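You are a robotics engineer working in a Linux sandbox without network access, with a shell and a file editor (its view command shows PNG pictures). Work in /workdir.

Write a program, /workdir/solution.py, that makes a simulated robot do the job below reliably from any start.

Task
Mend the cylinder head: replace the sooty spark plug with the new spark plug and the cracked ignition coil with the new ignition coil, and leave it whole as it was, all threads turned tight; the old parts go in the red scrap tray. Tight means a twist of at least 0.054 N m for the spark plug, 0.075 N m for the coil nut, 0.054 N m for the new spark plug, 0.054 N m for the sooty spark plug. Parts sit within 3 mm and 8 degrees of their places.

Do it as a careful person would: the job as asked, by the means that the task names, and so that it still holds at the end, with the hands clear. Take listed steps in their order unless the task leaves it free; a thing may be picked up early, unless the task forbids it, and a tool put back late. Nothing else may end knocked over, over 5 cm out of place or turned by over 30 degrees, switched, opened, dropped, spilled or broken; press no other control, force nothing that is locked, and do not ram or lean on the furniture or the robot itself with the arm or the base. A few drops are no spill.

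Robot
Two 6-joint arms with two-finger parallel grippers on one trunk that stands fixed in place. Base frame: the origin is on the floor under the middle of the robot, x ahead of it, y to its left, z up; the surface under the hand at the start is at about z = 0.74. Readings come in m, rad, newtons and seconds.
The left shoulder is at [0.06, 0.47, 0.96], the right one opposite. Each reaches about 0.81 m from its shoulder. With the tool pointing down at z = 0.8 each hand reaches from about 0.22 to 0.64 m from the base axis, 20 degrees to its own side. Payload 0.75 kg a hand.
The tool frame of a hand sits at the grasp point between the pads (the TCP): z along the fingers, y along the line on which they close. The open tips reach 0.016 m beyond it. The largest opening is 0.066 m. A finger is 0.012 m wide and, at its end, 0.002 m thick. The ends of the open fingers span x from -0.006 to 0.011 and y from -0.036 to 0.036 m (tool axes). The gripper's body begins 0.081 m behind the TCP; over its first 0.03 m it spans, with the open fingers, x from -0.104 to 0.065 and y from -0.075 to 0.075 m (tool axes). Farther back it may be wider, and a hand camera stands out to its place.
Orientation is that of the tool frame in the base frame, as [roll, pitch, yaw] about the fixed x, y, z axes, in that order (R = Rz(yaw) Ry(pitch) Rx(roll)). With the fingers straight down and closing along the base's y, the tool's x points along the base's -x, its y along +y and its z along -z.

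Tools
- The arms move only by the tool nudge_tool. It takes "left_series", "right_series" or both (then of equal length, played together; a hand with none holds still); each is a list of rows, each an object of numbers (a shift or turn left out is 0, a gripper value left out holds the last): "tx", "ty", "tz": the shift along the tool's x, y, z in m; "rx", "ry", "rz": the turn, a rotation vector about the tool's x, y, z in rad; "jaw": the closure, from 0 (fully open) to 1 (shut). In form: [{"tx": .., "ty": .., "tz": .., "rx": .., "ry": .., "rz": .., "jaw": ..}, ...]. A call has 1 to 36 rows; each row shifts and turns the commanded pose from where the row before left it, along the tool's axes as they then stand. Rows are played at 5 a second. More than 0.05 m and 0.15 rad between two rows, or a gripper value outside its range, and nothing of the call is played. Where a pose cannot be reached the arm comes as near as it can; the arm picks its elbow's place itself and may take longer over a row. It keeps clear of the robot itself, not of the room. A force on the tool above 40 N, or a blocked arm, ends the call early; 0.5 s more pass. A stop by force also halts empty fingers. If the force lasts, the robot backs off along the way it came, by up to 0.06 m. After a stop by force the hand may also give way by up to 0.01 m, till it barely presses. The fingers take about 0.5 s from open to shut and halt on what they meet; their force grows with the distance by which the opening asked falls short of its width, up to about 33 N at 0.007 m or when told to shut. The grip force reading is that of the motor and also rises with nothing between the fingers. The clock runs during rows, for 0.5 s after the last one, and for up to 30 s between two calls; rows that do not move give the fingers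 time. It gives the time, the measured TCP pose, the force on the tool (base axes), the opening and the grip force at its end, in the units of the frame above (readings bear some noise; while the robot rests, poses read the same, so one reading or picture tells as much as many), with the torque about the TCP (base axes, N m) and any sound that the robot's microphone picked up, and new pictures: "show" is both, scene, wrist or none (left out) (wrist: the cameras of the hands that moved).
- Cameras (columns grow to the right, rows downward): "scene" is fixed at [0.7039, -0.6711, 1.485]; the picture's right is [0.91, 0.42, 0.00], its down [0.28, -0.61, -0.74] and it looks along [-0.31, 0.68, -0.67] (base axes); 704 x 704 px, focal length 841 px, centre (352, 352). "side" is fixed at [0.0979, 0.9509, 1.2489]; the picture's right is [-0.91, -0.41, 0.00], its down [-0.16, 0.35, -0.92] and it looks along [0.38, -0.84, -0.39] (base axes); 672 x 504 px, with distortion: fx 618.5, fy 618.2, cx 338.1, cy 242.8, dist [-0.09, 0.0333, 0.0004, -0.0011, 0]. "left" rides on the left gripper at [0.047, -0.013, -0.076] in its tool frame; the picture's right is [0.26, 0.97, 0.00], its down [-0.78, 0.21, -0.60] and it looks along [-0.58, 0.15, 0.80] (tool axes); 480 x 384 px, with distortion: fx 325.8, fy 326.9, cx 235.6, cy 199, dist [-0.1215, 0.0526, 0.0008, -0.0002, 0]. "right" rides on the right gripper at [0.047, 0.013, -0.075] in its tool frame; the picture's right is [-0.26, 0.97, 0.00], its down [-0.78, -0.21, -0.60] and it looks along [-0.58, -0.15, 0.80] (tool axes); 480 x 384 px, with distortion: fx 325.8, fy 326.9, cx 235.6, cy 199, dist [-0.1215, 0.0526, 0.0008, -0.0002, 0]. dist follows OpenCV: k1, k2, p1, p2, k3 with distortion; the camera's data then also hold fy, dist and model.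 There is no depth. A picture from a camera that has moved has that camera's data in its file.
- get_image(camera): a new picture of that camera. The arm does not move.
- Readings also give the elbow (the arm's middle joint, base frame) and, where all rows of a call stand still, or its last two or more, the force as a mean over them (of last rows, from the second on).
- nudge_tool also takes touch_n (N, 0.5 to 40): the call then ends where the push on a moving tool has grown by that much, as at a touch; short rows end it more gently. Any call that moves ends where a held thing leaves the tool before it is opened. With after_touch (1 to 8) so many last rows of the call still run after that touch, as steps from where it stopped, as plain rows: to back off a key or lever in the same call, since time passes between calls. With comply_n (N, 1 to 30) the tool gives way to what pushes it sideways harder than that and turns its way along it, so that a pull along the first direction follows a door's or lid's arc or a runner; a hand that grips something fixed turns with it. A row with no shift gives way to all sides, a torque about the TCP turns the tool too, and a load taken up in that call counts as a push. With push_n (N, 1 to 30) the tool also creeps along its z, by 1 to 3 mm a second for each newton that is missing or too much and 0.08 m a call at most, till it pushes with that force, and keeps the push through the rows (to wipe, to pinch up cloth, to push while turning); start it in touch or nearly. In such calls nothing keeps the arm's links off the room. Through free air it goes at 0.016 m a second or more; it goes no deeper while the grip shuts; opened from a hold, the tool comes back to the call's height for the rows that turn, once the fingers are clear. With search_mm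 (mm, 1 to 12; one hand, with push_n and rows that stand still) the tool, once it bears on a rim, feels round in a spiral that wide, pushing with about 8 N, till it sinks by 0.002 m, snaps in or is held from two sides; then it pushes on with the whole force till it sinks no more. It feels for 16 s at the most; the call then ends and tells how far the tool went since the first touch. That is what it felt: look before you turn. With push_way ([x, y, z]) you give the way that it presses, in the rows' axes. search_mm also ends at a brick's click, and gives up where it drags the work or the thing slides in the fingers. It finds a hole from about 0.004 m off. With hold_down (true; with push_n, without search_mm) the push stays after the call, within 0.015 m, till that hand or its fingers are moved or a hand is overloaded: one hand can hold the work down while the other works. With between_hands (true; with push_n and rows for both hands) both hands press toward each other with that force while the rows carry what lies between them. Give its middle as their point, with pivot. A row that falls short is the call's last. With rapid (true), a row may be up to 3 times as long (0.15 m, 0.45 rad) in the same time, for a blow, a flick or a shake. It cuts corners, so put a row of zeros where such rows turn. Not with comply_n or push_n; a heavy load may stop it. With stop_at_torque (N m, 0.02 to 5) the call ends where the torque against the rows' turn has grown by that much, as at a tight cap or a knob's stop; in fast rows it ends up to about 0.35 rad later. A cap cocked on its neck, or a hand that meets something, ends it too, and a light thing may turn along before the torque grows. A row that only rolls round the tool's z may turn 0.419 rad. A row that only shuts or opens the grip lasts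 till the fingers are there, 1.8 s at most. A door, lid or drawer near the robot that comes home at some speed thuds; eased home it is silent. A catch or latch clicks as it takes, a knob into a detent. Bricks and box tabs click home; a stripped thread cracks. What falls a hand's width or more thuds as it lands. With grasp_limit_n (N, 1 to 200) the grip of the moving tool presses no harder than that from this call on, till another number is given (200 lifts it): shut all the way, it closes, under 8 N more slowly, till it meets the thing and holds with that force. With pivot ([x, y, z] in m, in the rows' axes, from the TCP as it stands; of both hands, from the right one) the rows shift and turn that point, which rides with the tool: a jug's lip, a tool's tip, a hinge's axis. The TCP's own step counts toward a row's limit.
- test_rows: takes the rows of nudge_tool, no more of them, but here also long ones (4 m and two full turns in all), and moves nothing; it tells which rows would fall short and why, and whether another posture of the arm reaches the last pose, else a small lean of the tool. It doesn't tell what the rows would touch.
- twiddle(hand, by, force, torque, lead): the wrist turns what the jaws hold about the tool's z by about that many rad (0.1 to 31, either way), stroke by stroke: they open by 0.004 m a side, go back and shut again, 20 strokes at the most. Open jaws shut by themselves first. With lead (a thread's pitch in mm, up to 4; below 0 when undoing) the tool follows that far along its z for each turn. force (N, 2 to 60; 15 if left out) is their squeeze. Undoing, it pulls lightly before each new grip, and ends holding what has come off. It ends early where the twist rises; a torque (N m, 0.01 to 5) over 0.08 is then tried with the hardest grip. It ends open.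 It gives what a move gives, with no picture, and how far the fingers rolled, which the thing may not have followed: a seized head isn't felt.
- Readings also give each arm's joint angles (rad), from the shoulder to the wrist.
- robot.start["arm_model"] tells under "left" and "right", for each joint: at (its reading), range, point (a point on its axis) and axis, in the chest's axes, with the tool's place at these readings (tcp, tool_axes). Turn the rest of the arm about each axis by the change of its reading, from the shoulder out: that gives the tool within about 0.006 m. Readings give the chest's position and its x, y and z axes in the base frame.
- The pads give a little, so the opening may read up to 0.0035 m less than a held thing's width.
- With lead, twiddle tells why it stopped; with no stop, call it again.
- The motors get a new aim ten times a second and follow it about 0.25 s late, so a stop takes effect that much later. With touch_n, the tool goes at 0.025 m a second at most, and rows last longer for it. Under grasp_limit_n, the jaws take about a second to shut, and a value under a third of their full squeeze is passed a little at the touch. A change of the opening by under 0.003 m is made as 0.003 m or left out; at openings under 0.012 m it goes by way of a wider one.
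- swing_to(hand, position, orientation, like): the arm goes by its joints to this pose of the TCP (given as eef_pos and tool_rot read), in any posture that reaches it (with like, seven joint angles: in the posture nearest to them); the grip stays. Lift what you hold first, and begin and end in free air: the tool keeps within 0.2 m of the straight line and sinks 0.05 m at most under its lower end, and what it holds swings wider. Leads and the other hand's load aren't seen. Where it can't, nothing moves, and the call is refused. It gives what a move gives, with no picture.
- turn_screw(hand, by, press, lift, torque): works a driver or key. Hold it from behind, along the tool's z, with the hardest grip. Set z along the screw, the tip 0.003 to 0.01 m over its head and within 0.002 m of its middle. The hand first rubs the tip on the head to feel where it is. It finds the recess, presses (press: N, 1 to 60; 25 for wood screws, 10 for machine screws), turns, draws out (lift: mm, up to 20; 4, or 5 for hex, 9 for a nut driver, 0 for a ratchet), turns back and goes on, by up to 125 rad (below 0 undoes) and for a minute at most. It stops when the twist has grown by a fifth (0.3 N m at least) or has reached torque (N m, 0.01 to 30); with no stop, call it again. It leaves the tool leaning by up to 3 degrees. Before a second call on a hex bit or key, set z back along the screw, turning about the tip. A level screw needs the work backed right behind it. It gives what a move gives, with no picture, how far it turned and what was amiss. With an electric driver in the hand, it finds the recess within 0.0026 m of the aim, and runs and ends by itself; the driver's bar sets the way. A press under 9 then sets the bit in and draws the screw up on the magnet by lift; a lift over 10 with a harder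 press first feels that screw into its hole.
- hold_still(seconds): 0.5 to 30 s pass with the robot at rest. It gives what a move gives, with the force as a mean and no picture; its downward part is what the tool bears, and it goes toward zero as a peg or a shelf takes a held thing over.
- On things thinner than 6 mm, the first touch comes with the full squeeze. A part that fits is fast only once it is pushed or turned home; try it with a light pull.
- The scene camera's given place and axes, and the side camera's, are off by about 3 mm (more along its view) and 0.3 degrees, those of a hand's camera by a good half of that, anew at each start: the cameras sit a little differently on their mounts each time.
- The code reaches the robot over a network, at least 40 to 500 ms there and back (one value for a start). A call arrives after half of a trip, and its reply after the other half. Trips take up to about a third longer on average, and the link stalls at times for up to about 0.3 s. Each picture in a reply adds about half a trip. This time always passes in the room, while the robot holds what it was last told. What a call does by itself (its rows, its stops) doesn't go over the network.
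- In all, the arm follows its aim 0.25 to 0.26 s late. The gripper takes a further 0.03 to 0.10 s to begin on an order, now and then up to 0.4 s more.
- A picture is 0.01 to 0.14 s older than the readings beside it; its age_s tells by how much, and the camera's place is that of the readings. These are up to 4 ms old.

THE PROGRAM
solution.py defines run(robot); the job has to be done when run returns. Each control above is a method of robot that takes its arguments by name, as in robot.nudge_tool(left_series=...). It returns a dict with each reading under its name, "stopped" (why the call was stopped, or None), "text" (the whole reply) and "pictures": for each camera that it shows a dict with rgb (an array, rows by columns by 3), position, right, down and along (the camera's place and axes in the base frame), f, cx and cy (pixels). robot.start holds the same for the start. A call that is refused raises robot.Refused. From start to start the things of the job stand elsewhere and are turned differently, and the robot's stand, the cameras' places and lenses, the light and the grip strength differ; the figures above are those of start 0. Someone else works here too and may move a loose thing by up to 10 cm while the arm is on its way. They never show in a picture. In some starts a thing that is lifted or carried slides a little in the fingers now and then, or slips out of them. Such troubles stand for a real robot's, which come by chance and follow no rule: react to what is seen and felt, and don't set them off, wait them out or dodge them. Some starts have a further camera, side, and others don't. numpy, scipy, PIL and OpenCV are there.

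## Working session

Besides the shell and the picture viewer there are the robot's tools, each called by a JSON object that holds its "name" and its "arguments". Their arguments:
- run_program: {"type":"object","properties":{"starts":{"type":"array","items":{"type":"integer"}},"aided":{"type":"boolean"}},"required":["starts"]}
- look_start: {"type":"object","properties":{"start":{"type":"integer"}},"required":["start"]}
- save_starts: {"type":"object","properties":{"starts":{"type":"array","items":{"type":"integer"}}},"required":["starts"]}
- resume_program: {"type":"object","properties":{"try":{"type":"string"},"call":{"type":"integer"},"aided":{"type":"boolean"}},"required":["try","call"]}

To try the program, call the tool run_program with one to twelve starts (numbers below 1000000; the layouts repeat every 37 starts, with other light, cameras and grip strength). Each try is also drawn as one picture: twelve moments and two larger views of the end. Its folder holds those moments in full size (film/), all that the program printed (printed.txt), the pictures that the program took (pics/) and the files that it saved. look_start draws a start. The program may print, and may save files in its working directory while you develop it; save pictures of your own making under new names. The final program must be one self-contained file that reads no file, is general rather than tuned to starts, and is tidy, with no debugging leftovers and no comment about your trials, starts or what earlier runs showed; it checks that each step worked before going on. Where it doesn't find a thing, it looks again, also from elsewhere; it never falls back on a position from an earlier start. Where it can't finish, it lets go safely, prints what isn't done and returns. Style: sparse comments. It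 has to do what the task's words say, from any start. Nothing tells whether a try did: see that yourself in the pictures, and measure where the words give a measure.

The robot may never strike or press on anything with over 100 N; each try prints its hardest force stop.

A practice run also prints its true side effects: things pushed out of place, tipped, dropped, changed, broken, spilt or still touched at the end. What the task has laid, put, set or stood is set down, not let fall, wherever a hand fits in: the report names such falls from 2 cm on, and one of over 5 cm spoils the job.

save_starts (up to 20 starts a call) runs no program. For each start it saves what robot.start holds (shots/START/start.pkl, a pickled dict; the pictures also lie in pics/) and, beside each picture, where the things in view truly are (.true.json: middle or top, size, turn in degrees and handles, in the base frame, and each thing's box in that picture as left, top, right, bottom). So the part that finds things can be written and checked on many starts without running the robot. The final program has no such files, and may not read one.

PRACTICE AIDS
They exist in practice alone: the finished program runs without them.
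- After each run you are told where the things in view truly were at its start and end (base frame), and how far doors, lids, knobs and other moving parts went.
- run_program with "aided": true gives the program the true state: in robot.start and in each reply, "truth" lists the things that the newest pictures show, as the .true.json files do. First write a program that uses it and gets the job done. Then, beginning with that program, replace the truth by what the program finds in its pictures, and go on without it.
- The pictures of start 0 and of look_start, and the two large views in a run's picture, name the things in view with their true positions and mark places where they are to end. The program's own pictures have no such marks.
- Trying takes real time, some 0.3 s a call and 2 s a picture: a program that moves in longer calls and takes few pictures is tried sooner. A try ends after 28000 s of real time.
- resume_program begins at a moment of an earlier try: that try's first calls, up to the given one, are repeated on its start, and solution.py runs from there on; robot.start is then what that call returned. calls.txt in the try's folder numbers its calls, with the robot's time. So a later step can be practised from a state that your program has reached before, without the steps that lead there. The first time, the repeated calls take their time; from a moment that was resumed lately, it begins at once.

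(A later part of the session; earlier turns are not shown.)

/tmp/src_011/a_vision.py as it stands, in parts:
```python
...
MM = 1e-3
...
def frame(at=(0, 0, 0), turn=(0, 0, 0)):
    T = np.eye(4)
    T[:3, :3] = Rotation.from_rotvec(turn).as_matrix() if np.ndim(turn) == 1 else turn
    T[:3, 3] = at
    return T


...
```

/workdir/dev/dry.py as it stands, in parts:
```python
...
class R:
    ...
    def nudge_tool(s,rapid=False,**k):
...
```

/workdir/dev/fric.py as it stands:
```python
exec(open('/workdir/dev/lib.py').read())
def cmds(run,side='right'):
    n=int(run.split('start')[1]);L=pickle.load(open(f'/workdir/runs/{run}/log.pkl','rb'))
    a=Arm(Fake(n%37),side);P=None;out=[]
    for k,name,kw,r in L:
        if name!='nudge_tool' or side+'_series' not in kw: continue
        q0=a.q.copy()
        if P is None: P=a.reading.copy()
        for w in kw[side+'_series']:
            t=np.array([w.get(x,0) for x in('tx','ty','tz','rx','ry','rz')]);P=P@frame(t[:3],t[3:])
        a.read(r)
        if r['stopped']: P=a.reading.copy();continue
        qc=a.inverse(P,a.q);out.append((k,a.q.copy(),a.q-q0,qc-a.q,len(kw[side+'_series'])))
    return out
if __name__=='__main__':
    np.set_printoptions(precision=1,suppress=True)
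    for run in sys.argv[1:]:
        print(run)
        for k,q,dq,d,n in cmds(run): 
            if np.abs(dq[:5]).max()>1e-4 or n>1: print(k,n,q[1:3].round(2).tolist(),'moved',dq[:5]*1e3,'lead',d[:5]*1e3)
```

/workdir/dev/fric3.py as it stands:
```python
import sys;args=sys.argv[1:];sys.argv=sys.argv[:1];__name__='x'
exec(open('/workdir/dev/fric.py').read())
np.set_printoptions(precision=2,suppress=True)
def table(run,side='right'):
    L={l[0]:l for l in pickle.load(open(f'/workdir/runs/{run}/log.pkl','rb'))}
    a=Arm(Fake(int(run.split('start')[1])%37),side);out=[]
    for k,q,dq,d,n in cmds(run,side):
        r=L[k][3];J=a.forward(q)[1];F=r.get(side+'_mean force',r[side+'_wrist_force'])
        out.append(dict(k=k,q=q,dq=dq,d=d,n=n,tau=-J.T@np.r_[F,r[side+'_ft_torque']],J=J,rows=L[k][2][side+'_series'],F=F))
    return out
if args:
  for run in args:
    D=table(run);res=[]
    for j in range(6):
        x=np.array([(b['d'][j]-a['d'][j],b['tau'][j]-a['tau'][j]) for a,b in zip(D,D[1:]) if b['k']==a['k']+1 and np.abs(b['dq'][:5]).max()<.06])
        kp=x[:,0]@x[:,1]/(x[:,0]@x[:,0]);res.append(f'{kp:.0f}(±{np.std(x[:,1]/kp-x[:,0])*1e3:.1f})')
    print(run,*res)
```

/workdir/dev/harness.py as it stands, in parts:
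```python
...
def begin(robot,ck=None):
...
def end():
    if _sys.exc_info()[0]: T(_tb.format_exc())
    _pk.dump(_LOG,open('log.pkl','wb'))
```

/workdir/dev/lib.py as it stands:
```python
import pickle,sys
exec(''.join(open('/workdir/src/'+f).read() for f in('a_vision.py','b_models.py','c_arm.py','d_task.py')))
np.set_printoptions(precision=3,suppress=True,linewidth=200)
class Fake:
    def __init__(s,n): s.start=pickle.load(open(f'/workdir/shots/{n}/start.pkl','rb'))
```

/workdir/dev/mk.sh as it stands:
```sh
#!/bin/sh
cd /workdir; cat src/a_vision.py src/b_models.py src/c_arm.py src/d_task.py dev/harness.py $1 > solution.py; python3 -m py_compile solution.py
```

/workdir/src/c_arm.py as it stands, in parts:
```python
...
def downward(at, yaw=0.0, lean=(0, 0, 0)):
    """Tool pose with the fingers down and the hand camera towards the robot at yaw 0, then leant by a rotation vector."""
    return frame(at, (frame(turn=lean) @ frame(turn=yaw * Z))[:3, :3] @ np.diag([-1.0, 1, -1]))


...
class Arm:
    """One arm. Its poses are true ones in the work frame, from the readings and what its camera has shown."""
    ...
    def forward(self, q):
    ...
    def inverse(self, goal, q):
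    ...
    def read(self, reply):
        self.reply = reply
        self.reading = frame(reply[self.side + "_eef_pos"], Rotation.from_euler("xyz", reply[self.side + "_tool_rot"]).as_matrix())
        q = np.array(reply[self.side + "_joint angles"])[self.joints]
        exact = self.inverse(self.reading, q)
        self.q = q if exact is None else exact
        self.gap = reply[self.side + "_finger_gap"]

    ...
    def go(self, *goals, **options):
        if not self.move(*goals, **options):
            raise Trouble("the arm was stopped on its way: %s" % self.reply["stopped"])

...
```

```bash
cd /workdir; cp dev/x.py dev/x012.py; cat > dev/id.py <<'E'
def run(robot):
    job=begin(robot);arm=job.right;rb=arm.robot
    job.left.go(downward((0.3,0.46,1.08),-0.3),pace=0.04)
    for at in ((.38,-.12,1.0),(.49,-.16,1.0)):
        arm.go(downward(np.add(at,(0,0,.04))),rest=3)
        z=[0.0];p0=arm.reading[:3,3].copy();q0=arm.q.copy()
        def do(tag,dz,rest=1,extra=[]):
            r=rb.nudge_tool(right_series=[{'tz':-float(d)*MM} for d in dz]+extra+[{}]*rest);z[0]+=sum(dz);arm.read(r)
            print(tag,f'cmd {z[0]:.1f}',(arm.reading[:3,3]-p0)/MM,np.round((np.array(r['right_joint angles'])[[0,1,3,4,5]]-q0[:5])*1e3).astype(int))
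        do('down',[-8]*5);do('wait',[],10)
        for i in range(9): do('u',[2.5])
        for i in range(9): do('d',[-2.5])
        do('up',[8]*4);do('wait',[],10);do('down',[-8]*4)
        st=[{'jaw':.7},{'rz':.4},{'rz':.4},{'jaw':1},{'rz':-.4},{'rz':-.4}]
        do('shake',[],0,st*2);do('shake',[],0,st*2)
        do('up',[8]*4);do('shake',[],0,st*2)
        do('down',[-8]*4);do('dither',[14,0,-25,0,19,0,-13,0,7,-2])
        do('up',[8]*4);do('dither',[-14,0,25,0,-19,0,13,0,-7,2])
        do('down',[-8]*4);do('dither2',[25,-45,35,-25,15,-7,2])
        do('up',[8]*4);do('dither2',[25,-45,35,-25,15,-7,2])
        do('fastdown',[-32]);do('fastup',[32]);do('slowdown',[-2]*16);do('slowup',[2]*16)
    end()
E
sh dev/mk.sh dev/id.py; sed -n '/CHECKPOINT g/,/CHECKPOINT h/p' runs/012_start1/trace.txt | cut -c1-150 | grep -v "R reach_for\|fit12\|    at \|^lag\|1r g1[78]\|  2r g1[78]"
```

```text
CHECKPOINT g 158
#159 397s R   6r g65.9 F[-2 -2  0] T0.0 head pan, tilt: [0.024, 0.775]
    fit48 n842 q0.74 d [ 0.1 -0.2 -0.  -0.1 -0.1 -0. ]
#160 401s R   12r g65.9 F[-4 -2  0] T0.01 head pan, tilt: [0.024, 0.775]
    fit48 n546 q0.70 d [-0.2 -0.3  0.1 -0.2  0.1 -0. ]
#161 404s R fetch_spare  11r g65.9 F[0 0 2] T0.03 head pan, tilt: [0.024, 0.775]
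    trim miss [-0.7  1.  28.2] 0.6
    trim miss [ 0.2 -0.  -0.3] 0.1
#167 413s R fetch_spare  1r g8.9 F[1 0 2] T-0.02 head pan, tilt: [0.024, 0.775]
#168 415s R fetch_spare  7r g8.9 F[ 0 -1 -3] T0.03 head pan, tilt: [0.024, 0.775] NSP<54,-178,80 y-124 t0> NIC<12,-230,38 y-124 t0> SB<34,-208,14 y-12
    fit4 n92 q0.43 d [-0.7 -0.3 -0.5 -0.3  0.9  0. ]
#169 420s R   19r g8.9 F[0 0 1] T0.0 head pan, tilt: [0.024, 0.775] NSP<3,1,123 y-79 t1>
    fit48 n453 q0.71 d [ 0.1  0.2 -0.1  0.   0.   0.1]
    fit4 n91 q0.45 d [-1.  -0.3  0.  -0.3  1.4  0. ]
in hand [ 0.1  0.2 64.6] [ 0.  -0.2]
#170 422s R   3r g8.9 F[0 1 1] T-0.02 head pan, tilt: [0.024, 0.775] NSP<0,0,112 y-79 t0>
#171 423s R   4r g8.9 F[0 0 1] T0.0 head pan, tilt: [0.024, 0.775] NSP<0,-1,108 y-79 t0>
    fit48 n378 q0.70 d [-0.2 -0.5  0.2 -0.2  0.1  0. ]
#172 425s R   2r g8.9 F[2 0 1] T-0.01 head pan, tilt: [0.024, 0.775] NSP<-1,0,106 y-78 t0>
#173 426s R   2r g8.9 F[1 1 1] T-0.03 head pan, tilt: [0.024, 0.775] NSP<-1,0,106 y-79 t0>
#174 427s R   2r g8.9 F[-1  0  1] T0.0 head pan, tilt: [0.024, 0.775] NSP<0,-1,105 y-79 t0>
    trim miss [-0.1 -0.8 -3.1] 0.4
CHECKPOINT plugover 174
#175 429s R   8r touch=5 g8.9 F[-2 -1  2] T-0.01 head pan, tilt: [0.024, 0.775] stopped in row 7 (right hand): the force on the tool changed by as muc
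plug at [ 0.6  0.4 64.5]
    fit48 n376 q0.69 d [ 0.2  0.  -0.1 -0.1  0.   0.1]
#176 431s R   3r g8.9 F[-2 -1 12] T-0.01 head pan, tilt: [0.024, 0.775]
#177 433s R   7r g8.9 F[-2 -3  9] T0.01 z129.7 r2.61 head pan, tilt: [0.024, 0.775] NSP<0,0,100 y131 t0>
plug at [ 0.6 -0.5 64.1]
#178 435s R lifts  4r g8.9 F[  5   5 -19] T0.03 head pan, tilt: [0.024, 0.775] NSP<0,0,100 y130 t0>
#179 436s R lifts  1r g8.9 F[ 2  1 -1] T0.01 head pan, tilt: [0.024, 0.775]
#182 445s R strokes  28r stop_=0.08 g8.9 F[0 0 1] T-0.01 z127.3 r2.62 head pan, tilt: [0.024, 0.775] NSP<0,0,99 y-167 t0>
#185 454s R strokes  28r stop_=0.08 g8.9 F[ 3  3 -6] T0.01 z125.3 r2.61 head pan, tilt: [0.024, 0.775] NSP<0,0,98 y-106 t0>
#188 464s R strokes  28r stop_=0.08 g8.9 F[ 1  0 -5] T0.01 z128.7 r2.62 head pan, tilt: [0.024, 0.775] NSP<0,0,97 y-45 t0>
#191 473s R strokes  28r stop_=0.08 g8.9 F[1 1 1] T0.0 z122.2 r2.61 head pan, tilt: [0.024, 0.775] NSP<0,0,96 y16 t0>
#194 482s R strokes  28r stop_=0.08 g8.9 F[2 2 0] T0.01 z124.5 r2.62 head pan, tilt: [0.024, 0.775] NSP<0,0,95 y77 t0>
#197 491s R strokes  28r stop_=0.08 g8.9 F[ 1  1 -1] T0.1 z125.0 r2.61 head pan, tilt: [0.024, 0.775] NSP<0,0,94 y-79 t0>
#200 501s R strokes  28r stop_=0.08 g8.9 F[ 0 -1  1] T0.1 z122.2 r2.61 head pan, tilt: [0.024, 0.775]
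#203 511s R strokes  28r stop_=0.08 g7.4 F[10 12 -7] T0.12 z123.8 r2.60 head pan, tilt: [0.024, 0.775]
#206 520s R strokes  28r stop_=0.08 g8.9 F[-1 -1  0] T0.13 z121.7 r2.60 head pan, tilt: [0.024, 0.775]
#209 530s R strokes  28r stop_=0.08 g6.3 F[12 12 -9] T0.07 z124.0 r2.61 head pan, tilt: [0.024, 0.775]
#212 534s R strokes  28r stop_=0.08 g15.9 F[1 1 0] T-0.02 z124.9 r2.55 head pan, tilt: [0.024, 0.775] stopped in row 3 (right hand): the torque grew b
#213 535s R   3r g15.9 F[0 1 0] T-0.03 z124.2 r2.57 head pan, tilt: [0.024, 0.775]
#214 537s R   3r g15.9 F[ 0 -1  1] T-0.01 z124.1 r2.59 head pan, tilt: [0.024, 0.775]
#215 538s R   3r g15.9 F[0 0 1] T-0.01 z124.2 r2.62 head pan, tilt: [0.024, 0.775]
#216 539s R   3r g15.9 F[1 1 1] T0.01 z124.1 r2.64 head pan, tilt: [0.024, 0.775]
#218 541s R   3r g18.9 F[ 0  0 -2] T0.01 head pan, tilt: [0.024, 0.775]
#219 544s R   7r g18.9 F[ 2  2 -1] T-0.01 z170.9 r0.01 head pan, tilt: [0.024, 0.775]
CHECKPOINT h 219
```

{"name": "run_program", "arguments": {"starts": [8,23]}}

```text
start 8: the program ran to its end; ended at 158 s after 81 calls; force stops 0; side effects: none; picture: runs/013_start8/film.png
truly, at the start (base frame, m): cylinder head middle [0.405, 0.045, 0.814], turned -90.0 degrees; spark plug middle [0.383, 0.127, 0.834], turned -90.0 degrees; ignition coil middle [0.378, 0.124, 0.871], turned -90.0 degrees; coil nut middle [0.352, 0.105, 0.886], turned -90.0 degrees; spark plug middle [0.383, 0.045, 0.834], turned -90.0 degrees; ignition coil middle [0.378, 0.042, 0.871], turned -90.0 degrees; coil nut middle [0.352, 0.023, 0.886], turned -90.0 degrees; new spark plug middle [0.435, -0.151, 0.781], turned -117.0 degrees; new ignition coil middle [0.4, -0.208, 0.778], turned -117.0 degrees; coil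 nut middle [0.352, -0.059, 0.886], turned -90.0 degrees; sooty spark plug middle [0.383, -0.037, 0.834], turned -90.0 degrees; cracked ignition coil middle [0.378, -0.04, 0.871], turned -90.0 degrees; red scrap tray top [0.34, 0.325, 0.744], turned -90.0 degrees; spares block middle [0.418, -0.183, 0.754], turned -117.0 degrees; red scrap tray middle [0.34, 0.325, 0.755], turned -90.0 degrees
truly, at the end (base frame, m): cylinder head middle [0.405, 0.045, 0.814], turned -90.0 degrees; spark plug middle [0.383, 0.127, 0.834], turned -90.0 degrees; ignition coil middle [0.378, 0.124, 0.871], turned -90.0 degrees; coil nut middle [0.352, 0.105, 0.886], turned -90.0 degrees; spark plug middle [0.383, 0.045, 0.834], turned -90.0 degrees; ignition coil middle [0.378, 0.042, 0.871], turned -90.0 degrees; coil nut middle [0.352, 0.023, 0.886], turned -90.0 degrees; new spark plug middle [0.435, -0.151, 0.781], turned -117.0 degrees; new ignition coil middle [0.4, -0.208, 0.778], turned -117.0 degrees; coil nut middle [0.352, -0.059, 0.886], turned -90.0 degrees; sooty spark plug middle [0.383, -0.037, 0.834], turned -90.0 degrees; cracked ignition coil middle [0.378, -0.04, 0.871], turned -90.0 degrees; red scrap tray top [0.34, 0.325, 0.744], turned -90.0 degrees; spares block middle [0.418, -0.183, 0.754], turned -117.0 degrees; red scrap tray middle [0.34, 0.325, 0.755], turned -90.0 degrees; leaflet middle [0.603, 0.409, 0.873], turned -96.0 degrees
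 [  -1   10  114    0 -126]
fastup cmd -8.0 [  1.7   1.5 -12.1] [ -1  10  25   0 -28]
slowdown cmd -40.0 [  2.8   2.8 -39.9] [  -1   10  118    0 -128]
slowup cmd -8.0 [  1.9   1.9 -10.8] [ -1  10  20   0 -27]
down cmd -40.0 [  1.6   1.2 -52.6] [   1  -35  245    1 -184]
wait cmd -40.0 [  1.4   1.2 -52.2] [   1  -37  246    1 -186]
u cmd -37.5 [  1.    0.9 -52.2] [   1  -38  246    1 -184]
u cmd -35.0 [  0.2   0.3 -49.3] [   1  -38  238    1 -172]
u cmd -32.5 [  0.1   0.5 -45.9] [   1  -38  227    1 -165]
u cmd -30.0 [  0.1   0.4 -40.9] [   1  -40  212    1 -153]
u cmd -27.5 [  0.    0.6 -36.4] [   1  -40  198    1 -141]
u cmd -25.0 [  0.1   0.5 -31.7] [   1  -40  182    1 -130]
u cmd -22.5 [  0.2   0.5 -27. ] [   1  -40  168    1 -120]
u cmd -20.0 [ -0.1   0.4 -21. ] [   1  -40  147    1 -104]
u cmd -17.5 [ -0.3   0.2 -17.6] [  1 -40 135   1 -94]
d cmd -20.0 [  0.    0.5 -17.6] [  1 -40 133   1 -95]
d cmd -22.5 [  0.3   0.6 -23.7] [   1  -40  154    1 -109]
d cmd -25.0 [  0.3   0.8 -29.1] [   1  -40  171    1 -123]
d cmd -27.5 [  0.4   0.9 -32.4] [   1  -40  184    1 -134]
d cmd -30.0 [  0.5   0.8 -36.7] [   1  -40  198    1 -144]
d cmd -32.5 [  0.9   0.9 -40.6] [   1  -40  212    1 -156]
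d cmd -35.0 [  1.    1.3 -43.5] [   1  -40  222    1 -165]
d cmd -37.5 [  1.    1.1 -47. ] [   1  -40  234    1 -174]
d cmd -40.0 [  0.8   1.  -51.3] [   1  -40  248    1 -188]
up cmd -8.0 [-0.3  0.2 -8.2] [  1 -21  65   1 -45]
wait cmd -8.0 [-0.1  0.3 -8.1] [  1 -19  63   1 -45]
down cmd -40.0 [  1.4   1.5 -52.5] [   1  -35  243    1 -184]
shake cmd -40.0 [  0.4   0.6 -52.6] [   1  -40  252   -1 -186]
shake cmd -40.0 [  0.2   0.7 -49.4] [   1  -44  246    1 -181]
up cmd -8.0 [-0.7 -0.2 -8.3] [  1 -19  61   1 -38]
shake cmd -8.0 [  0.3   0.5 -11. ] [  1  -9  53   1 -36]
down cmd -40.0 [  0.8   1.  -52.8] [   1  -37  245   -1 -183]
dither cmd -40.0 [ -0.2   0.2 -50.7] [   1  -44  253   -1 -184]
up cmd -8.0 [-0.3  0.1 -8.4] [  1 -19  65  -1 -43]
dither cmd -8.0 [  0.6   0.9 -17.7] [  1  -2  63  -1 -43]
down cmd -40.0 [  1.    0.9 -53.1] [   1  -35  243   -1 -183]
dither2 cmd -40.0 [  0.6   1.  -52.4] [   1  -38  248   -1 -184]
up cmd -8.0 [-0.8 -0.2 -8. ] [  1 -23  68  -1 -43]
dither2 cmd -8.0 [  1.2   1.1 -15.7] [  1   2  51  -1 -36]
fastdown cmd -40.0 [  0.6   1.  -53. ] [   1  -35  245   -1 -183]
fastup cmd -8.0 [-0.9 -0.1 -9.1] [  1 -24  77  -1 -50]
slowdown cmd -40.0 [  1.1   1.2 -52.5] [   1  -33  239   -1 -179]
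slowup cmd -8.0 [-0.2  0.3 -8. ] [  1 -16  58  -1 -39]

start 23: the program ran to its end; ended at 153 s after 81 calls; force stops 0; side effects: none; picture: runs/013_start23/film.png
truly, at the start (base frame, m): cylinder head middle [0.505, -0.055, 0.814], turned -90.0 degrees; spark plug middle [0.483, 0.027, 0.834], turned -90.0 degrees; ignition coil middle [0.478, 0.024, 0.871], turned -90.0 degrees; coil nut middle [0.452, 0.005, 0.886], turned -90.0 degrees; spark plug middle [0.483, -0.055, 0.834], turned -90.0 degrees; ignition coil middle [0.478, -0.058, 0.871], turned -90.0 degrees; coil nut middle [0.452, -0.077, 0.886], turned -90.0 degrees; new spark plug middle [0.331, -0.17, 0.781], turned -98.0 degrees; new ignition coil middle [0.317, -0.235, 0.778], turned -98.0 degrees; coil nut middle [0.452, -0.159, 0.886], turned -90.0 degrees; sooty spark plug middle [0.483, -0.137, 0.834], turned -90.0 degrees; cracked ignition coil middle [0.478, -0.14, 0.871], turned -90.0 degrees; red scrap tray top [0.44, 0.225, 0.744], turned -90.0 degrees; red scrap tray middle [0.44, 0.225, 0.755], turned -90.0 degrees; spares block middle [0.326, -0.206, 0.754], turned -98.0 degrees; leaflet middle [0.691, 0.271, 0.873], turned -75.0 degrees
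truly, at the end (base frame, m): cylinder head middle [0.505, -0.055, 0.814], turned -90.0 degrees; spark plug middle [0.483, 0.027, 0.834], turned -90.0 degrees; ignition coil middle [0.478, 0.024, 0.871], turned -90.0 degrees; coil nut middle [0.452, 0.005, 0.886], turned -90.0 degrees; spark plug middle [0.483, -0.055, 0.834], turned -90.0 degrees; ignition coil middle [0.478, -0.058, 0.871], turned -90.0 degrees; coil nut middle [0.452, -0.077, 0.886], turned -90.0 degrees; new spark plug middle [0.331, -0.17, 0.781], turned -98.0 degrees; new ignition coil middle [0.317, -0.235, 0.778], turned -98.0 degrees; coil nut middle [0.452, -0.159, 0.886], turned -90.0 degrees; sooty spark plug middle [0.483, -0.137, 0.834], turned -90.0 degrees; cracked ignition coil middle [0.478, -0.14, 0.871], turned -90.0 degrees; red scrap tray top [0.44, 0.225, 0.744], turned -90.0 degrees; spares block middle [0.326, -0.206, 0.754], turned -98.0 degrees; red scrap tray middle [0.44, 0.225, 0.755], turned -90.0 degrees
  5   17  128   -3 -126]
fastup cmd -8.0 [ -1.    0.5 -20.3] [  3  17  42  -3 -32]
slowdown cmd -40.0 [  0.1   1.8 -43.2] [   5   17  119   -3 -121]
slowup cmd -8.0 [ -0.2   1.4 -15. ] [  3  15  25  -3 -22]
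down cmd -40.0 [  2.9   2.9 -54.3] [   2  -34  251    1 -190]
wait cmd -40.0 [  2.8   2.9 -53.8] [   2  -35  251    1 -190]
u cmd -37.5 [  2.    3.3 -51.6] [   3  -35  244    1 -181]
u cmd -35.0 [  2.1   3.4 -47.2] [   3  -35  230    1 -173]
u cmd -32.5 [  2.    3.4 -43.7] [   3  -35  219    1 -162]
u cmd -30.0 [  1.5   3.  -42.5] [   3  -35  214    1 -157]
u cmd -27.5 [  1.2   3.  -39.6] [   3  -35  204    1 -146]
u cmd -25.0 [  1.8   3.3 -32.9] [   3  -35  181    1 -134]
u cmd -22.5 [  1.6   3.2 -25. ] [   3  -35  153    1 -113]
u cmd -20.0 [  1.4   2.7 -21.9] [   3  -34  141    1 -105]
u cmd -17.5 [  1.3   2.8 -17.7] [  2 -27 111   1 -84]
d cmd -20.0 [  1.8   3.1 -18. ] [  2 -27 113   1 -87]
d cmd -22.5 [  1.8   3.2 -26.1] [   2  -27  141    1 -106]
d cmd -25.0 [  2.    3.3 -29.8] [   2  -27  157    1 -115]
d cmd -27.5 [  2.    3.5 -35.4] [   2  -28  176    1 -131]
d cmd -30.0 [  2.4   3.5 -38.8] [   2  -28  190    1 -141]
d cmd -32.5 [  2.4   3.7 -44.2] [   3  -30  209    1 -157]
d cmd -35.0 [  2.7   3.9 -46. ] [   3  -30  216    1 -164]
d cmd -37.5 [  2.7   3.8 -48.9] [   3  -30  226    1 -173]
d cmd -40.0 [  2.7   4.  -52.1] [   3  -32  239    1 -181]
up cmd -8.0 [ 1.8  3.1 -7.4] [  2   5  20   1 -24]
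wait cmd -8.0 [ 1.8  3.2 -7.4] [  2   5  19   1 -23]
down cmd -40.0 [  1.3   2.9 -52. ] [   3  -42  258    1 -188]
shake cmd -40.0 [  1.3   3.  -49.6] [   3  -44  253    1 -187]
shake cmd -40.0 [  1.2   3.9 -49.8] [   3  -46  256    4 -192]
up cmd -8.0 [ 0.8  3.2 -7.4] [  3  -4  34   4 -31]
shake cmd -8.0 [  1.7   4.  -17. ] [  2   7  48   4 -40]
down cmd -40.0 [  1.1   3.5 -53.9] [   3  -42  265    4 -197]
dither cmd -40.0 [  1.    3.9 -52.3] [   3  -46  263    4 -195]
up cmd -8.0 [-0.2  2.8 -8.2] [  3 -16  61   4 -43]
dither cmd -8.0 [-0.4  2.7 -7.4] [  3 -16  57   3 -42]
down cmd -40.0 [  1.    3.8 -52.7] [   3  -41  258    3 -190]
dither2 cmd -40.0 [  1.4   4.  -53.8] [   3  -42  263    3 -197]
up cmd -8.0 [ 1.3  2.9 -7.7] [  2  -4  36   3 -33]
dither2 cmd -8.0 [ 0.2  2.2 10. ] [   2   94 -213    4  121]
fastdown cmd -40.0 [  1.9   3.6 -35.5] [   2  -16  155    3 -112]
fastup cmd -8.0 [0.1 2.2 7.3] [   2   59 -135    3   77]
slowdown cmd -40.0 [  1.5   3.4 -35.3] [   2  -20  160    3 -115]
slowup cmd -8.0 [0.1 1.9 8.3] [   2   71 -166    3   96]
```

```bash
cd /workdir; cat > /tmp/a.py <<'E'
import sys;A=sys.argv[1:];sys.argv=sys.argv[:1]
exec(open('/workdir/dev/fric3.py').read())
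for run in A:
  D=table(run);tags=[l.split()[0] for l in open(f'/workdir/runs/{run}/printed.txt') if ' cmd ' in l];tags=['go']+tags[:39]+['go']+tags[39:]
  for t,a,b in zip(tags[1:],D,D[1:]):
    dc=(b['q']+b['d']-a['q']-a['d'])*1e3
    print(t[:8].ljust(8),' |'.join(f"{dc[j]:4.0f} {b['dq'][j]*1e3:4.0f} L{b['d'][j]*1e3:3.0f}" for j in (1,2,4)), *( [np.abs(b['J'][2,1:3]).round(2),b['q'][1:3]] if t=='down' else []))
E
python3 /tmp/a.py 013_start8 | head -66; python3 /tmp/a.py 013_start23 | head -39
```

```text
down       -4    3 L  9 | 140  114 L  7 |-136 -130 L -3 [0.48 0.3 ] [0.42 1.18]
wait        0   -1 L  9 |  -0    3 L  4 |   0   -1 L -1
u          -0    0 L  9 |  -8    1 L -5 |   8    1 L  6
u          -0    1 L  7 |  -8   -2 L-11 |   8    7 L  7
u          -0    0 L  7 |  -8   -4 L-14 |   8    6 L 10
u          -0   -0 L  7 |  -8   -7 L-15 |   8   10 L  9
u          -0    0 L  7 |  -8   -9 L-15 |   8    9 L  8
u           0    0 L  6 |  -8   -8 L-15 |   8    9 L  7
u           0    0 L  6 |  -9  -10 L-13 |   8    9 L  7
u           0   -1 L  7 |  -9   -8 L-14 |   8    8 L  7
u           0    1 L  6 |  -9   -9 L-14 |   9    9 L  6
d          -0   -0 L  6 |   9    0 L -5 |  -9   -3 L  0
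d          -0    1 L  5 |   9   -1 L  5 |  -8   -5 L -3
d          -0   -0 L  5 |   9   10 L  3 |  -8  -10 L -1
d          -0    0 L  5 |   8    6 L  5 |  -8   -8 L -2
d           0   -1 L  6 |   8   14 L -0 |  -8  -10 L  0
d           0    2 L  4 |   8    2 L  6 |  -8   -4 L -4
d           0   -0 L  5 |   8   13 L  1 |  -8  -13 L  0
d           0    0 L  4 |   8    2 L  7 |  -8   -6 L -2
d           0   -0 L  5 |   8    7 L  7 |  -8   -8 L -2
up          2   -1 L  8 |-109  -89 L-13 | 108   99 L  7
wait        0    1 L  7 |  -0   -3 L-10 |   0    2 L  5
down       -2    2 L  3 | 109   96 L  4 |-108 -102 L -1 [0.48 0.3 ] [0.42 1.19]
shake      -0   -0 L  4 |   0    6 L -2 |  -0   -2 L  1
shake       0    0 L  3 |  -0   -0 L -2 |   0    2 L -1
up          2   -1 L  6 |-109  -98 L-13 | 108   98 L  9
shake       0    1 L  5 |  -0   -9 L -4 |   0    9 L  0
down       -2    0 L  3 | 109  105 L  0 |-108 -106 L -2 [0.48 0.3 ] [0.42 1.19]
dither      0    0 L  3 |  -0    6 L -5 |   0   -3 L  1
up          2    0 L  4 |-109 -103 L-11 | 108  106 L  2
dither      0   -0 L  4 |  -0  -14 L  3 |   0    3 L -1
down       -2    0 L  3 | 109  112 L  0 |-108 -106 L -2 [0.48 0.3 ] [0.42 1.19]
dither2    -0   -0 L  3 |  -0    3 L -3 |   0   -0 L -2
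up          2    1 L  4 |-109 -103 L-10 | 108  102 L  3
dither2    -0    1 L  3 |   0   -7 L -3 |   0    3 L -0
fastdown   -2   -0 L  1 | 109  100 L  7 |-108 -103 L -5
fastup      2   -0 L  3 |-109  -90 L-13 | 108   98 L  5
slowdown   -2    1 L  1 | 109   91 L  5 |-108  -99 L -4
slowup      2   -0 L  3 |-109  -96 L -8 | 108  101 L  2
go        312  303 L 12 |-576 -564 L-19 | 268  257 L 12
down      -71  -33 L-26 | 267  241 L  7 |-196 -182 L -1 [0.53 0.29] [0.69 0.77]
wait        0   -1 L-25 |  -0   -0 L  7 |   0    1 L -2
u           2   -3 L-20 | -12    5 L-11 |  10   -2 L 11
u           2   -2 L-16 | -13   -7 L-16 |  10   10 L 10
u           3   -1 L-13 | -13  -10 L-19 |  10    8 L 13
u           3   -2 L -8 | -13  -13 L-19 |  11   11 L 13
u           3    2 L -7 | -14  -19 L-14 |  11   14 L  9
u           3   -1 L -2 | -14  -14 L-15 |  11   10 L 11
u           4    2 L -1 | -15  -19 L-11 |  11   14 L  8
u           4   -2 L  5 | -16  -16 L-10 |  12   12 L  7
u           4   -1 L 10 | -16  -11 L-16 |  12    8 L 11
d          -4    2 L  4 |  16   -3 L  4 | -12    1 L -2
d          -4    2 L -1 |  16   18 L  1 | -12  -13 L -0
d          -4   -1 L -3 |  15   21 L -5 | -11  -16 L  4
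d          -3   -0 L -7 |  14   12 L -2 | -11   -9 L  2
d          -3   -1 L -9 |  14   16 L -4 | -11  -13 L  4
d          -3    2 L-13 |  13    9 L -0 | -11   -9 L  2
d          -3    0 L-16 |  13    9 L  4 | -10   -9 L  0
d          -2   -1 L-18 |  13   13 L  3 | -10  -10 L  0
d          -2   -2 L-18 |  12   19 L -4 | -10  -15 L  5
up         48   18 L 12 |-195 -179 L-20 | 148  140 L 13
wait        0    2 L 10 |  -0   -4 L-16 |   0    2 L 11
down      -48  -14 L-24 | 195  176 L  3 |-148 -139 L  2 [0.53 0.29] [0.69 0.77]
shake       0   -4 L-19 |  -0    8 L -5 |   0   -1 L  3
shake       0   -3 L-16 |  -0   -5 L  0 |   0    4 L -1
up         48   25 L  7 |-195 -185 L-10 | 148  143 L  3
down       -6    2 L -6 | 142  121 L -3 |-137 -124 L -3 [0.47 0.3 ] [0.43 1.19]
wait       -0    2 L -8 |   0   -0 L -3 |  -0    2 L -5
u          -0   -0 L -8 |  -8    1 L-12 |   8   -1 L  4
u          -0    0 L -8 |  -8   -7 L-12 |   8    9 L  3
u          -0   -1 L -8 |  -8   -5 L-16 |   8    7 L  4
u          -0    1 L -8 |  -8   -7 L-17 |   8    8 L  4
u           0    1 L -9 |  -8   -5 L-21 |   8    6 L  7
u           0    0 L -9 |  -9  -10 L-20 |   8    9 L  7
u           0   -1 L -8 |  -9  -14 L-14 |   8   12 L  3
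u           0   -0 L -7 |  -9   -3 L-20 |   9    4 L  7
u           0    1 L -9 |  -9  -13 L-17 |   9   11 L  5
d          -0   -1 L -8 |   9    2 L -9 |  -9   -2 L -2
d          -0    1 L -9 |   9    7 L -8 |  -9  -10 L  0
d          -0   -0 L -9 |   9   12 L-11 |  -8  -10 L  2
d          -0    0 L -9 |   9    3 L -6 |  -8   -5 L -2
d          -0   -0 L -9 |   8    5 L -2 |  -8   -7 L -3
d           0   -0 L -9 |   8    9 L -3 |  -8   -9 L -2
d           0    0 L -9 |   8    7 L -2 |  -8   -7 L -3
d           0    0 L -9 |   8    6 L  0 |  -8   -6 L -5
d           0    1 L-10 |   8    7 L  1 |  -8   -8 L -5
up          3   -2 L -6 |-111  -89 L-21 | 108   95 L  8
wait        0    1 L -7 |  -0   -3 L-17 |   0    2 L  6
down       -3    0 L-10 | 111   98 L -4 |-108 -100 L -2 [0.47 0.29] [0.43 1.2 ]
shake      -0    1 L-10 |   0    4 L -8 |  -0   -4 L  1
shake       0    0 L-11 |   0    2 L-10 |   0    1 L  0
up          3    1 L -9 |-111  -93 L-27 | 108   97 L 11
shake       0    2 L-11 |  -0  -21 L -6 |   0   13 L -2
down       -3   -2 L-12 | 111   99 L  5 |-108 -102 L -9 [0.48 0.29] [0.44 1.19]
dither     -0   -1 L-11 |   0   22 L-17 |  -0  -13 L  4
up          3    0 L -9 |-111 -107 L-21 | 108  105 L  7
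dither      0    2 L-11 |  -0  -24 L  3 |   0   15 L -8
down       -3   -1 L-13 | 111  124 L-10 |-108 -114 L -2 [0.47 0.29] [0.44 1.2 ]
dither2    -0   -0 L-12 |   0   10 L-21 |  -0   -5 L  3
up          3    0 L-10 |-111 -119 L-12 | 108  108 L  3
dither2    -0    9 L-19 |   0    1 L-13 |  -0    0 L  3
fastdown   -3    1 L-23 | 111  106 L -8 |-108 -104 L -2
fastup      3   -1 L-19 |-111  -84 L-35 | 108   93 L 14
slowdown   -3    0 L-21 | 111   76 L  0 |-108  -87 L -7
slowup      3   -1 L-18 |-111  -93 L-18 | 108   98 L  3
```

```bash
cd /workdir; sed -i 's/"stops so","taken"/XX/; s/'"'"'stops so'"'"',/'"'"'stops so'"'"','"'"'head pan'"'"',/' dev/harness.py; grep -c "head pan" dev/harness.py; grep -h "heard" runs/012_*/trace.txt | sed 's/head pan[^]]*]//' | cut -c1-150; sed -n '/CHECKPOINT coilover/,/CHECKPOINT i/p' runs/012_start1/trace.txt | sed 's/head pan[^]]*]//' | cut -c1-150 | grep -v "    at"; sed -n '/CHECKPOINT nutover/,$p' runs/012_start1/trace.txt | sed 's/head pan[^]]*]//' | grep "strokes\|nut at\|touch\|lag\|3r" | cut -c1-200;  sed -n '/CHECKPOINT d/,/CHECKPOINT e/p;/CHECKPOINT f/,/CHECKPOINT g/p' runs/012_start8/trace.txt | cut -c1-160
```

```text
1
#89 241s R pull_coil  7r g29.2 F[ 1  1 -3] T-0.01  heard: pop CIC<-5,-3,146 y-90 t1>
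#239 580s R   4r g29.2 F[-5 -4 13] T-0.01  heard: snap NIC<-5,-3,131 y-90 t0>
#101 266s R pull_coil  7r g29.4 F[ 1 -1 -3] T-0.02 heard: pop CIC<-6,-3,143 y-90 t0>
#85 239s R pull_coil  8r g29.3 F[ 2  3 -4] T0.0 heard: pop CIC<-5,-3,144 y-90 t0>
CHECKPOINT coilover 231
#232 569s R   8r touch=8 g29.2 F[ 0 -1  1] T0.04  NIC<-4,-2,147 y-90 t0>
    fit52 n525 q0.70 d [-0.2 -0.2 -0.2 -0.   0.1 -0. ]
#233 571s R   2r g29.2 F[-1 -1 -1] T-0.01  NIC<-5,-2,146 y-90 t0>
#234 572s R   2r g29.2 F[-2 -1 -1] T0.01  NIC<-5,-2,145 y-90 t0>
#235 573s R   2r g29.2 F[-1 -1 -1] T0.01  NIC<-5,-3,145 y-90 t0>
    trim miss [ 0.  -0.3 -0.6] 0.2
#236 575s R   5r g29.2 F[-2 -1  1] T-0.02  NIC<-4,-2,141 y-90 t0>
coil at [  0.5   0.4 174.2]
#237 576s R   5r g29.2 F[-1 -1  0] T0.01  NIC<-4,-2,133 y-90 t0>
coil at [  0.2   0.  165.8]
#238 578s R   4r g29.2 F[-2 -2 11] T-0.01  NIC<-4,-2,132 y-90 t0>
coil at [  0.6   0.1 164.7]
#239 580s R   4r g29.2 F[-5 -4 13] T-0.01  heard: snap NIC<-5,-3,131 y-90 t0>
coil at [  0.2  -0.1 163.6]
#240 581s R   4r g29.2 F[-8 -9 15] T0.0 
coil at [  0.4   0.1 163.5]
#241 582s R   1r g29.2 F[-2 -2 -1] T0.02 
#242 583s R   1r g46.2 F[-2 -2 -1] T0.02 
#243 585s R   4r g46.2 F[ 0  1 -2] T0.03 
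    fit57 n779 q0.76 d [0.4 0.  0.5 0.  0.  0. ]
CHECKPOINT i 243
#259 613s R   9r touch=5 g12.6 F[ 0  0 -4] T-0.05  stopped in row 4 (right hand): the force on the tool changed by as much as was asked; the  CN<-31,-22,153 y167 t0>
nut at [-31.2 -21.5 150.7]
#260 614s R   3r g12.2 F[ 0 -1  8] T0.06  CN<-31,-22,153 y-177 t1>
nut at [-31.6 -22.  150.6]
#267 633s R strokes  36r stop_=0.1 g15.5 F[0 1 0] T0.02 z163.6 r0.60  CN<-31,-22,152 y-88 t0>
#270 648s R strokes  36r stop_=0.1 g14.8 F[ 3  2 -2] T0.0 z164.0 r0.59  CN<-31,-22,151 y36 t0>
#273 662s R strokes  36r stop_=0.1 g11.8 F[1 1 0] T0.04 z165.6 r0.59  CN<-31,-22,151 y-169 t0>
#276 676s R strokes  36r stop_=0.1 g15.9 F[-1  0  0] T0.03 z159.2 r0.58  CN<-31,-22,150 y17 t0>
#279 691s R strokes  36r stop_=0.1 g14.8 F[2 3 1] T0.03 z159.7 r0.59  CN<-31,-22,149 y165 t0>
#285 709s R strokes  36r stop_=0.1 g13.7 F[ 1  0 -1] T0.04 z163.7 r0.60  CN<-31,-22,149 y-26 t0>
#288 723s R strokes  36r stop_=0.1 g14.8 F[ 0 -2  5] T0.03 z158.2 r0.58  CN<-31,-22,148 y127 t0>
#291 737s R strokes  36r stop_=0.1 g15.2 F[1 2 0] T0.03 z158.7 r0.59  CN<-31,-22,147 y-90 t0>
#297 756s R strokes  36r stop_=0.1 g12.2 F[1 0 0] T0.05 z164.0 r0.59  CN<-31,-22,147 y71 t0>
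#303 774s R strokes  36r stop_=0.1 g12.9 F[-8 -5  8] T0.11 z158.5 r0.57  CN<-31,-22,146 y-22 t0>
#305 777s R   3r g19.2 F[-1  0  1] T0.01 z158.3 r0.61 
lag 0.04581252757247611
#306 778s R   3r g19.2 F[-1  0  0] T0.0 z158.3 r0.62 
lag 0.057161147740492295
#307 780s R   3r g19.6 F[-2  0  0] T0.01 z158.2 r0.65 
lag 0.021799042367614183
CHECKPOINT d 86
#87 244s R hand_over  9r g29.3 F[ 2  3 -2] T0.01 CIC<-89,-1,224 y-125 t1>
    at [-80.4  -1.3 250. ] miss [-0.9 -1.3  0. ] 0.8
#88 247s R hand_over  11r g29.3 F[ 3  3 -2] T0.11 CIC<-88,27,239 y-135 t45>
    at [-79.6   8.8 257.4] miss [-0.1 -0.5  1.2] 0.4
    fit4 n252 q0.60 d [ 0.4  0.1 -0.2 -0.2 -0.2 -0.3]
#89 251s L hand_over  13r g65.8 F[-3  2  0] T-0.07
    at [-79.3  62.1 256.3] miss [ 3.6 -0.6 -2.3] 0.5
    fit12 n498 q0.44 d [ 1.6  0.9  1.1 -1.2  0.8  0.3]
#90 253s L hand_over  4r g65.8 F[-1  2 -1] T-0.08 CIC<-89,26,239 y-135 t45>
    at [-82.5  42.3 237.8] miss [ 0.4  0.1 -0.3] 0.5
#91 254s L hand_over  2r g65.8 F[-2  2  0] T-0.07 CIC<-89,26,240 y-135 t45>
    at [-82.9  37.9 233.9] miss [ 0.  -0.1  0.1] 0.2
#92 255s L hand_over  1r g19.4 F[-2  4  1] T0.02 CIC<-87,26,240 y-135 t45>
#93 256s R hand_over  1r g46.3 F[1 2 0] T-0.03 CIC<-87,25,239 y-135 t45>
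#94 258s R hand_over  4r g46.3 F[2 3 0] T-0.07
    at [-79.4 -27.5 296.9] miss [-0.2  0.5  3.1] 0.6
#95 261s R hand_over  10r g65.0 F[-3 -9  5] T0.08 CIC<-80,28,227 y-143 t60>
    at [-66.6 -37.5 256.3] miss [12.9 -7.5  6.3] 1.8
#96 264s L discard  15r g19.4 F[ 3 -1  1] T0.0 CIC<-83,399,214 y-157 t103>
    at [-86.3 411.7 220.2] miss [-3.5 -1.1  0.2] 1.1
    footprint [-45.3 362.9   0. ] 0 0.71
#97 268s L discard  9r g19.4 F[1 0 0] T-0.02 CIC<-41,400,29 y-158 t103>
    at [-43.6 411.4  36.5] miss [ 2.2 -0.6  1.8] 0.6
#98 269s L discard  6r touch=4 g19.4 F[ 0 -1  0] T-0.01 stopped in row 3 (left hand): the force on the tool changed by as much as was asked; the c CIC<-44,402,2
    at [-46.7 413.   30. ] miss [-0.9  1.1 13.2] 0.6
#99 270s L discard  1r g39.4 F[-2  0 -2] T-0.01 CIC<-45,401,20 y-140 t90>
#100 273s L discard  11r g39.4 F[ 0  0 -2] T0.0
    at [-87.5 413.5 260.9] miss [-2.2  0.6  0.9] 0.3
CHECKPOINT e 100
CHECKPOINT f 141
#142 366s R hand_over  13r g9.1 F[2 5 1] T-0.01 SSP<-81,-1,218 y-155 t0>
    at [-80.7  -1.1 246.6] miss [ 1.8 -1.1 -3.4] 0.5
#143 369s R hand_over  11r g9.1 F[ 3  3 -1] T0.1 SSP<-85,30,237 y-161 t45>
    at [-85.2  10.2 257.2] miss [-2.7  0.1  1.7] 0.3
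    fit4 n98 q0.54 d [-0.3  0.1 -2.4  0.8 -1.  -0. ]
#144 373s L hand_over  15r g66.0 F[-1  2 -1] T-0.07 SSP<-85,29,237 y-161 t45>
    at [-82.9  68.1 254.9] miss [ 1.3  1.3 -4.7] 0.9
    fit12 n395 q0.39 d [ 0.2  0.4  5.1  3.2  1.3 -0.7]
#145 375s L hand_over  4r g66.0 F[-2  4  1] T-0.09
    at [-84.5  46.8 238.7] miss [-0.4  0.5 -0.4] 0.3
#146 376s L hand_over  3r g66.0 F[-2  3  0] T-0.09 SSP<-86,29,237 y-161 t45>
    at [-83.6  41.8 235.3] miss [ 0.5 -0.3  0.4] 0.4
#147 378s L hand_over  1r g13.2 F[-1  1  0] T-0.09 SSP<-84,28,238 y-162 t45>
#148 379s R hand_over  1r g25.9 F[ 2  2 -1] T-0.04
#149 380s R hand_over  4r g25.9 F[3 3 0] T-0.04
    at [-84.5 -27.  293.8] miss [-0.1 -0.5  0.6] 0.4
#150 383s R hand_over  10r g65.5 F[-2 -6  3] T0.02 SSP<-79,27,227 y-171 t76>
    at [-76.7 -33.2 254.4] miss [ 5.8 -3.2  4.4] 1.6
#151 387s L discard  15r g13.2 F[ 2 -2  0] T0.01 SSP<-84,405,209 y-156 t121>
    at [-88.  411.1 221.9] miss [-2.8 -1.9  1.9] 0.9
    footprint [-44.3 362.2   0. ] 0 0.73
#152 391s L discard  9r g13.2 F[-1  1  6] T-0.01 SSP<-44,330,22 y-154 t115>
    at [-47.9 335.   34.1] miss [1.1 1.8 2.1] 0.1
#153 393s L discard  7r touch=4 g13.2 F[0 1 4] T0.0 stopped in row 6 (left hand): the force on the tool changed by as much as was asked; the c SSP<-43,329,12 y-
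    at [-48.4 334.8  19.3] miss [0.7 1.6 5.3] 0.2
#154 394s L discard  1r g33.1 F[ 0 -1 -1] T-0.01 SSP<-43,330,11 y-141 t93> CIC<-45,400,20 y-139 t90> RST<-45,360,15 y-91 t0>
#155 397s L discard  11r g33.1 F[ 0  0 -1] T-0.01
    at [-87.4 411.5 259.4] miss [-3.1 -0.7 -0.6] 0.7
CHECKPOINT g 155
```

View /workdir/runs/012_start1/film.png

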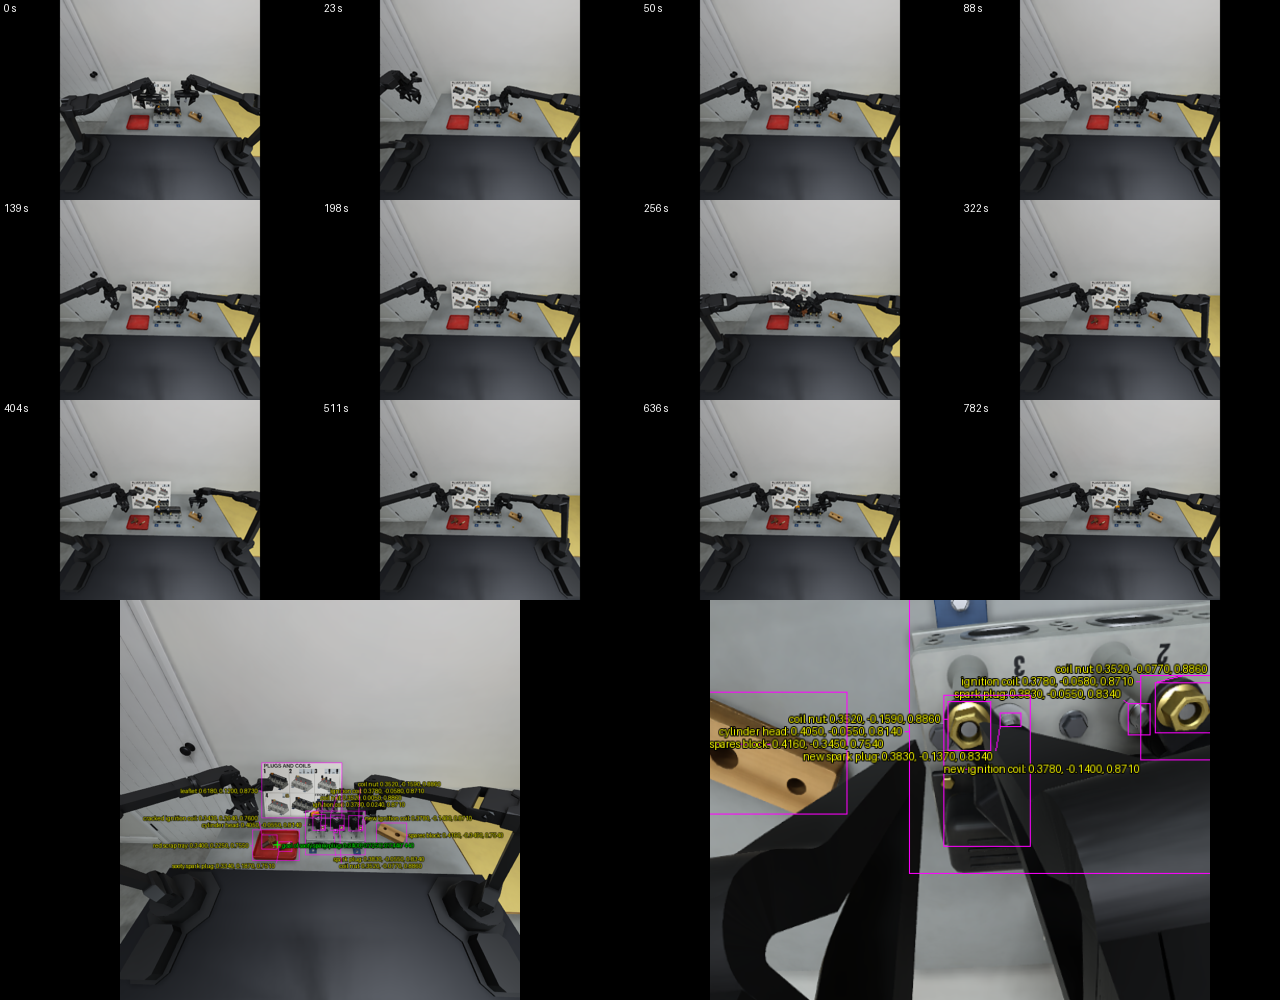

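```bash
cd /workdir
cat > dev/fric4.py <<'E'
import sys;args=sys.argv[1:];sys.argv=sys.argv[:1];__name__='x'
exec(open('/workdir/dev/fric.py').read())
def data(run,side='right'):
    n=int(run.split('start')[1]);L=pickle.load(open(f'/workdir/runs/{run}/log.pkl','rb'))
    a=Arm(Fake(n%37),side);P=None;out=[];seg=0
    for k,name,kw,r in L:
        if name!='nudge_tool' or side+'_series' not in kw: continue
        q0=a.q.copy()
        if P is None: P=a.reading.copy();qq=a.q
        Q=[qq]
        for w in kw[side+'_series']:
            t=np.array([w.get(x,0) for x in('tx','ty','tz','rx','ry','rz')])
            if not t.any(): continue
            P=P@frame(t[:3],t[3:]);x=a.inverse(P,Q[-1]);Q.append(Q[-1] if x is None else x)
        a.read(r);qq=Q[-1]
        if r['stopped'] or 'out of reach' in r['text']: P=a.reading.copy();qq=a.q;seg+=1;continue
        Q=np.array(Q);s=np.zeros(6)
        for j in range(6):
            d=Q[-1,j]-Q[::-1,j];i=np.argmax(np.abs(d)>.045)
            if np.abs(d[i])>.045 and (d[:i]*np.sign(d[i])>=-1e-3).all(): s[j]=np.sign(d[i])
        if abs(r[side+'_wrist_force'][2])<5: out.append(dict(k=k,seg=seg,q=a.q.copy(),s=s,L=Q[-1]-a.q,J=a.forward(a.q)[1],v=(Q[-1]-Q[-2] if len(Q)>1 else 0*s),raw=np.array(r[side+'_joint angles'])[[0,1,3,4,5,6]]))
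    return out
np.set_printoptions(precision=1,suppress=True)
for run in args:
    D=[d for d in data(run) if d['s'][[1,2]].all()];print(run,len(D))
    for j in (1,2,4):
        segs=sorted({d['seg'] for d in D})
        A=np.array([[d['s'][1],d['s'][2],d['s'][4],d['q'][1],d['q'][2]]+[d['seg']==g for g in segs] for d in D],float);b=np.array([d['L'][j] for d in D])*1e3
        x=np.linalg.lstsq(A,b,rcond=None)[0];print('  ',j,x[:3],x[3:5],x[5:],f'{np.std(A@x-b):.1f}')
E
python3 dev/fric4.py 012_start8 012_start1 012_start23
```

```text
012_start8 26
   1 [18.7  4.   5.4] [-2.9  2.5] [-7.4 -0.8 -6.9 -5.3] 5.7
   2 [-2.9  4.1 -1.5] [6.9 4.6] [ -9.3 -18.3  -8.5 -11.6] 4.8
   4 [2.3 3.1 5.1] [-1.5 -3.1] [ 7.1  7.9 -0.5  7. ] 3.5
012_start1 26
   1 [13.1 -0.5 -0.3] [-2.4  9.9] [-15.9 -20.2 -20.4 -22.7] 4.2
   2 [-0.7  8.5  1.7] [ 2.9 -2.2] [ 1.2 -3.4 -3.3  4.1] 4.3
   4 [ 0.1 -0.6  2.3] [-2.8 -2.4] [ 3.   6.  -0.1 -5. ] 4.0
012_start23 10
   1 [15.8  8.   8.1] [16.6  6.5] [-25.3 -25.  -25.6] 1.2
   2 [-1.7  8.4 -2.3] [-63.  -48.4] [ 65.4 116.2  89. ] 2.2
   4 [ 1.4 -3.2  5.7] [69.4 57.1] [ -87.9 -136.6 -106.1] 0.8
```

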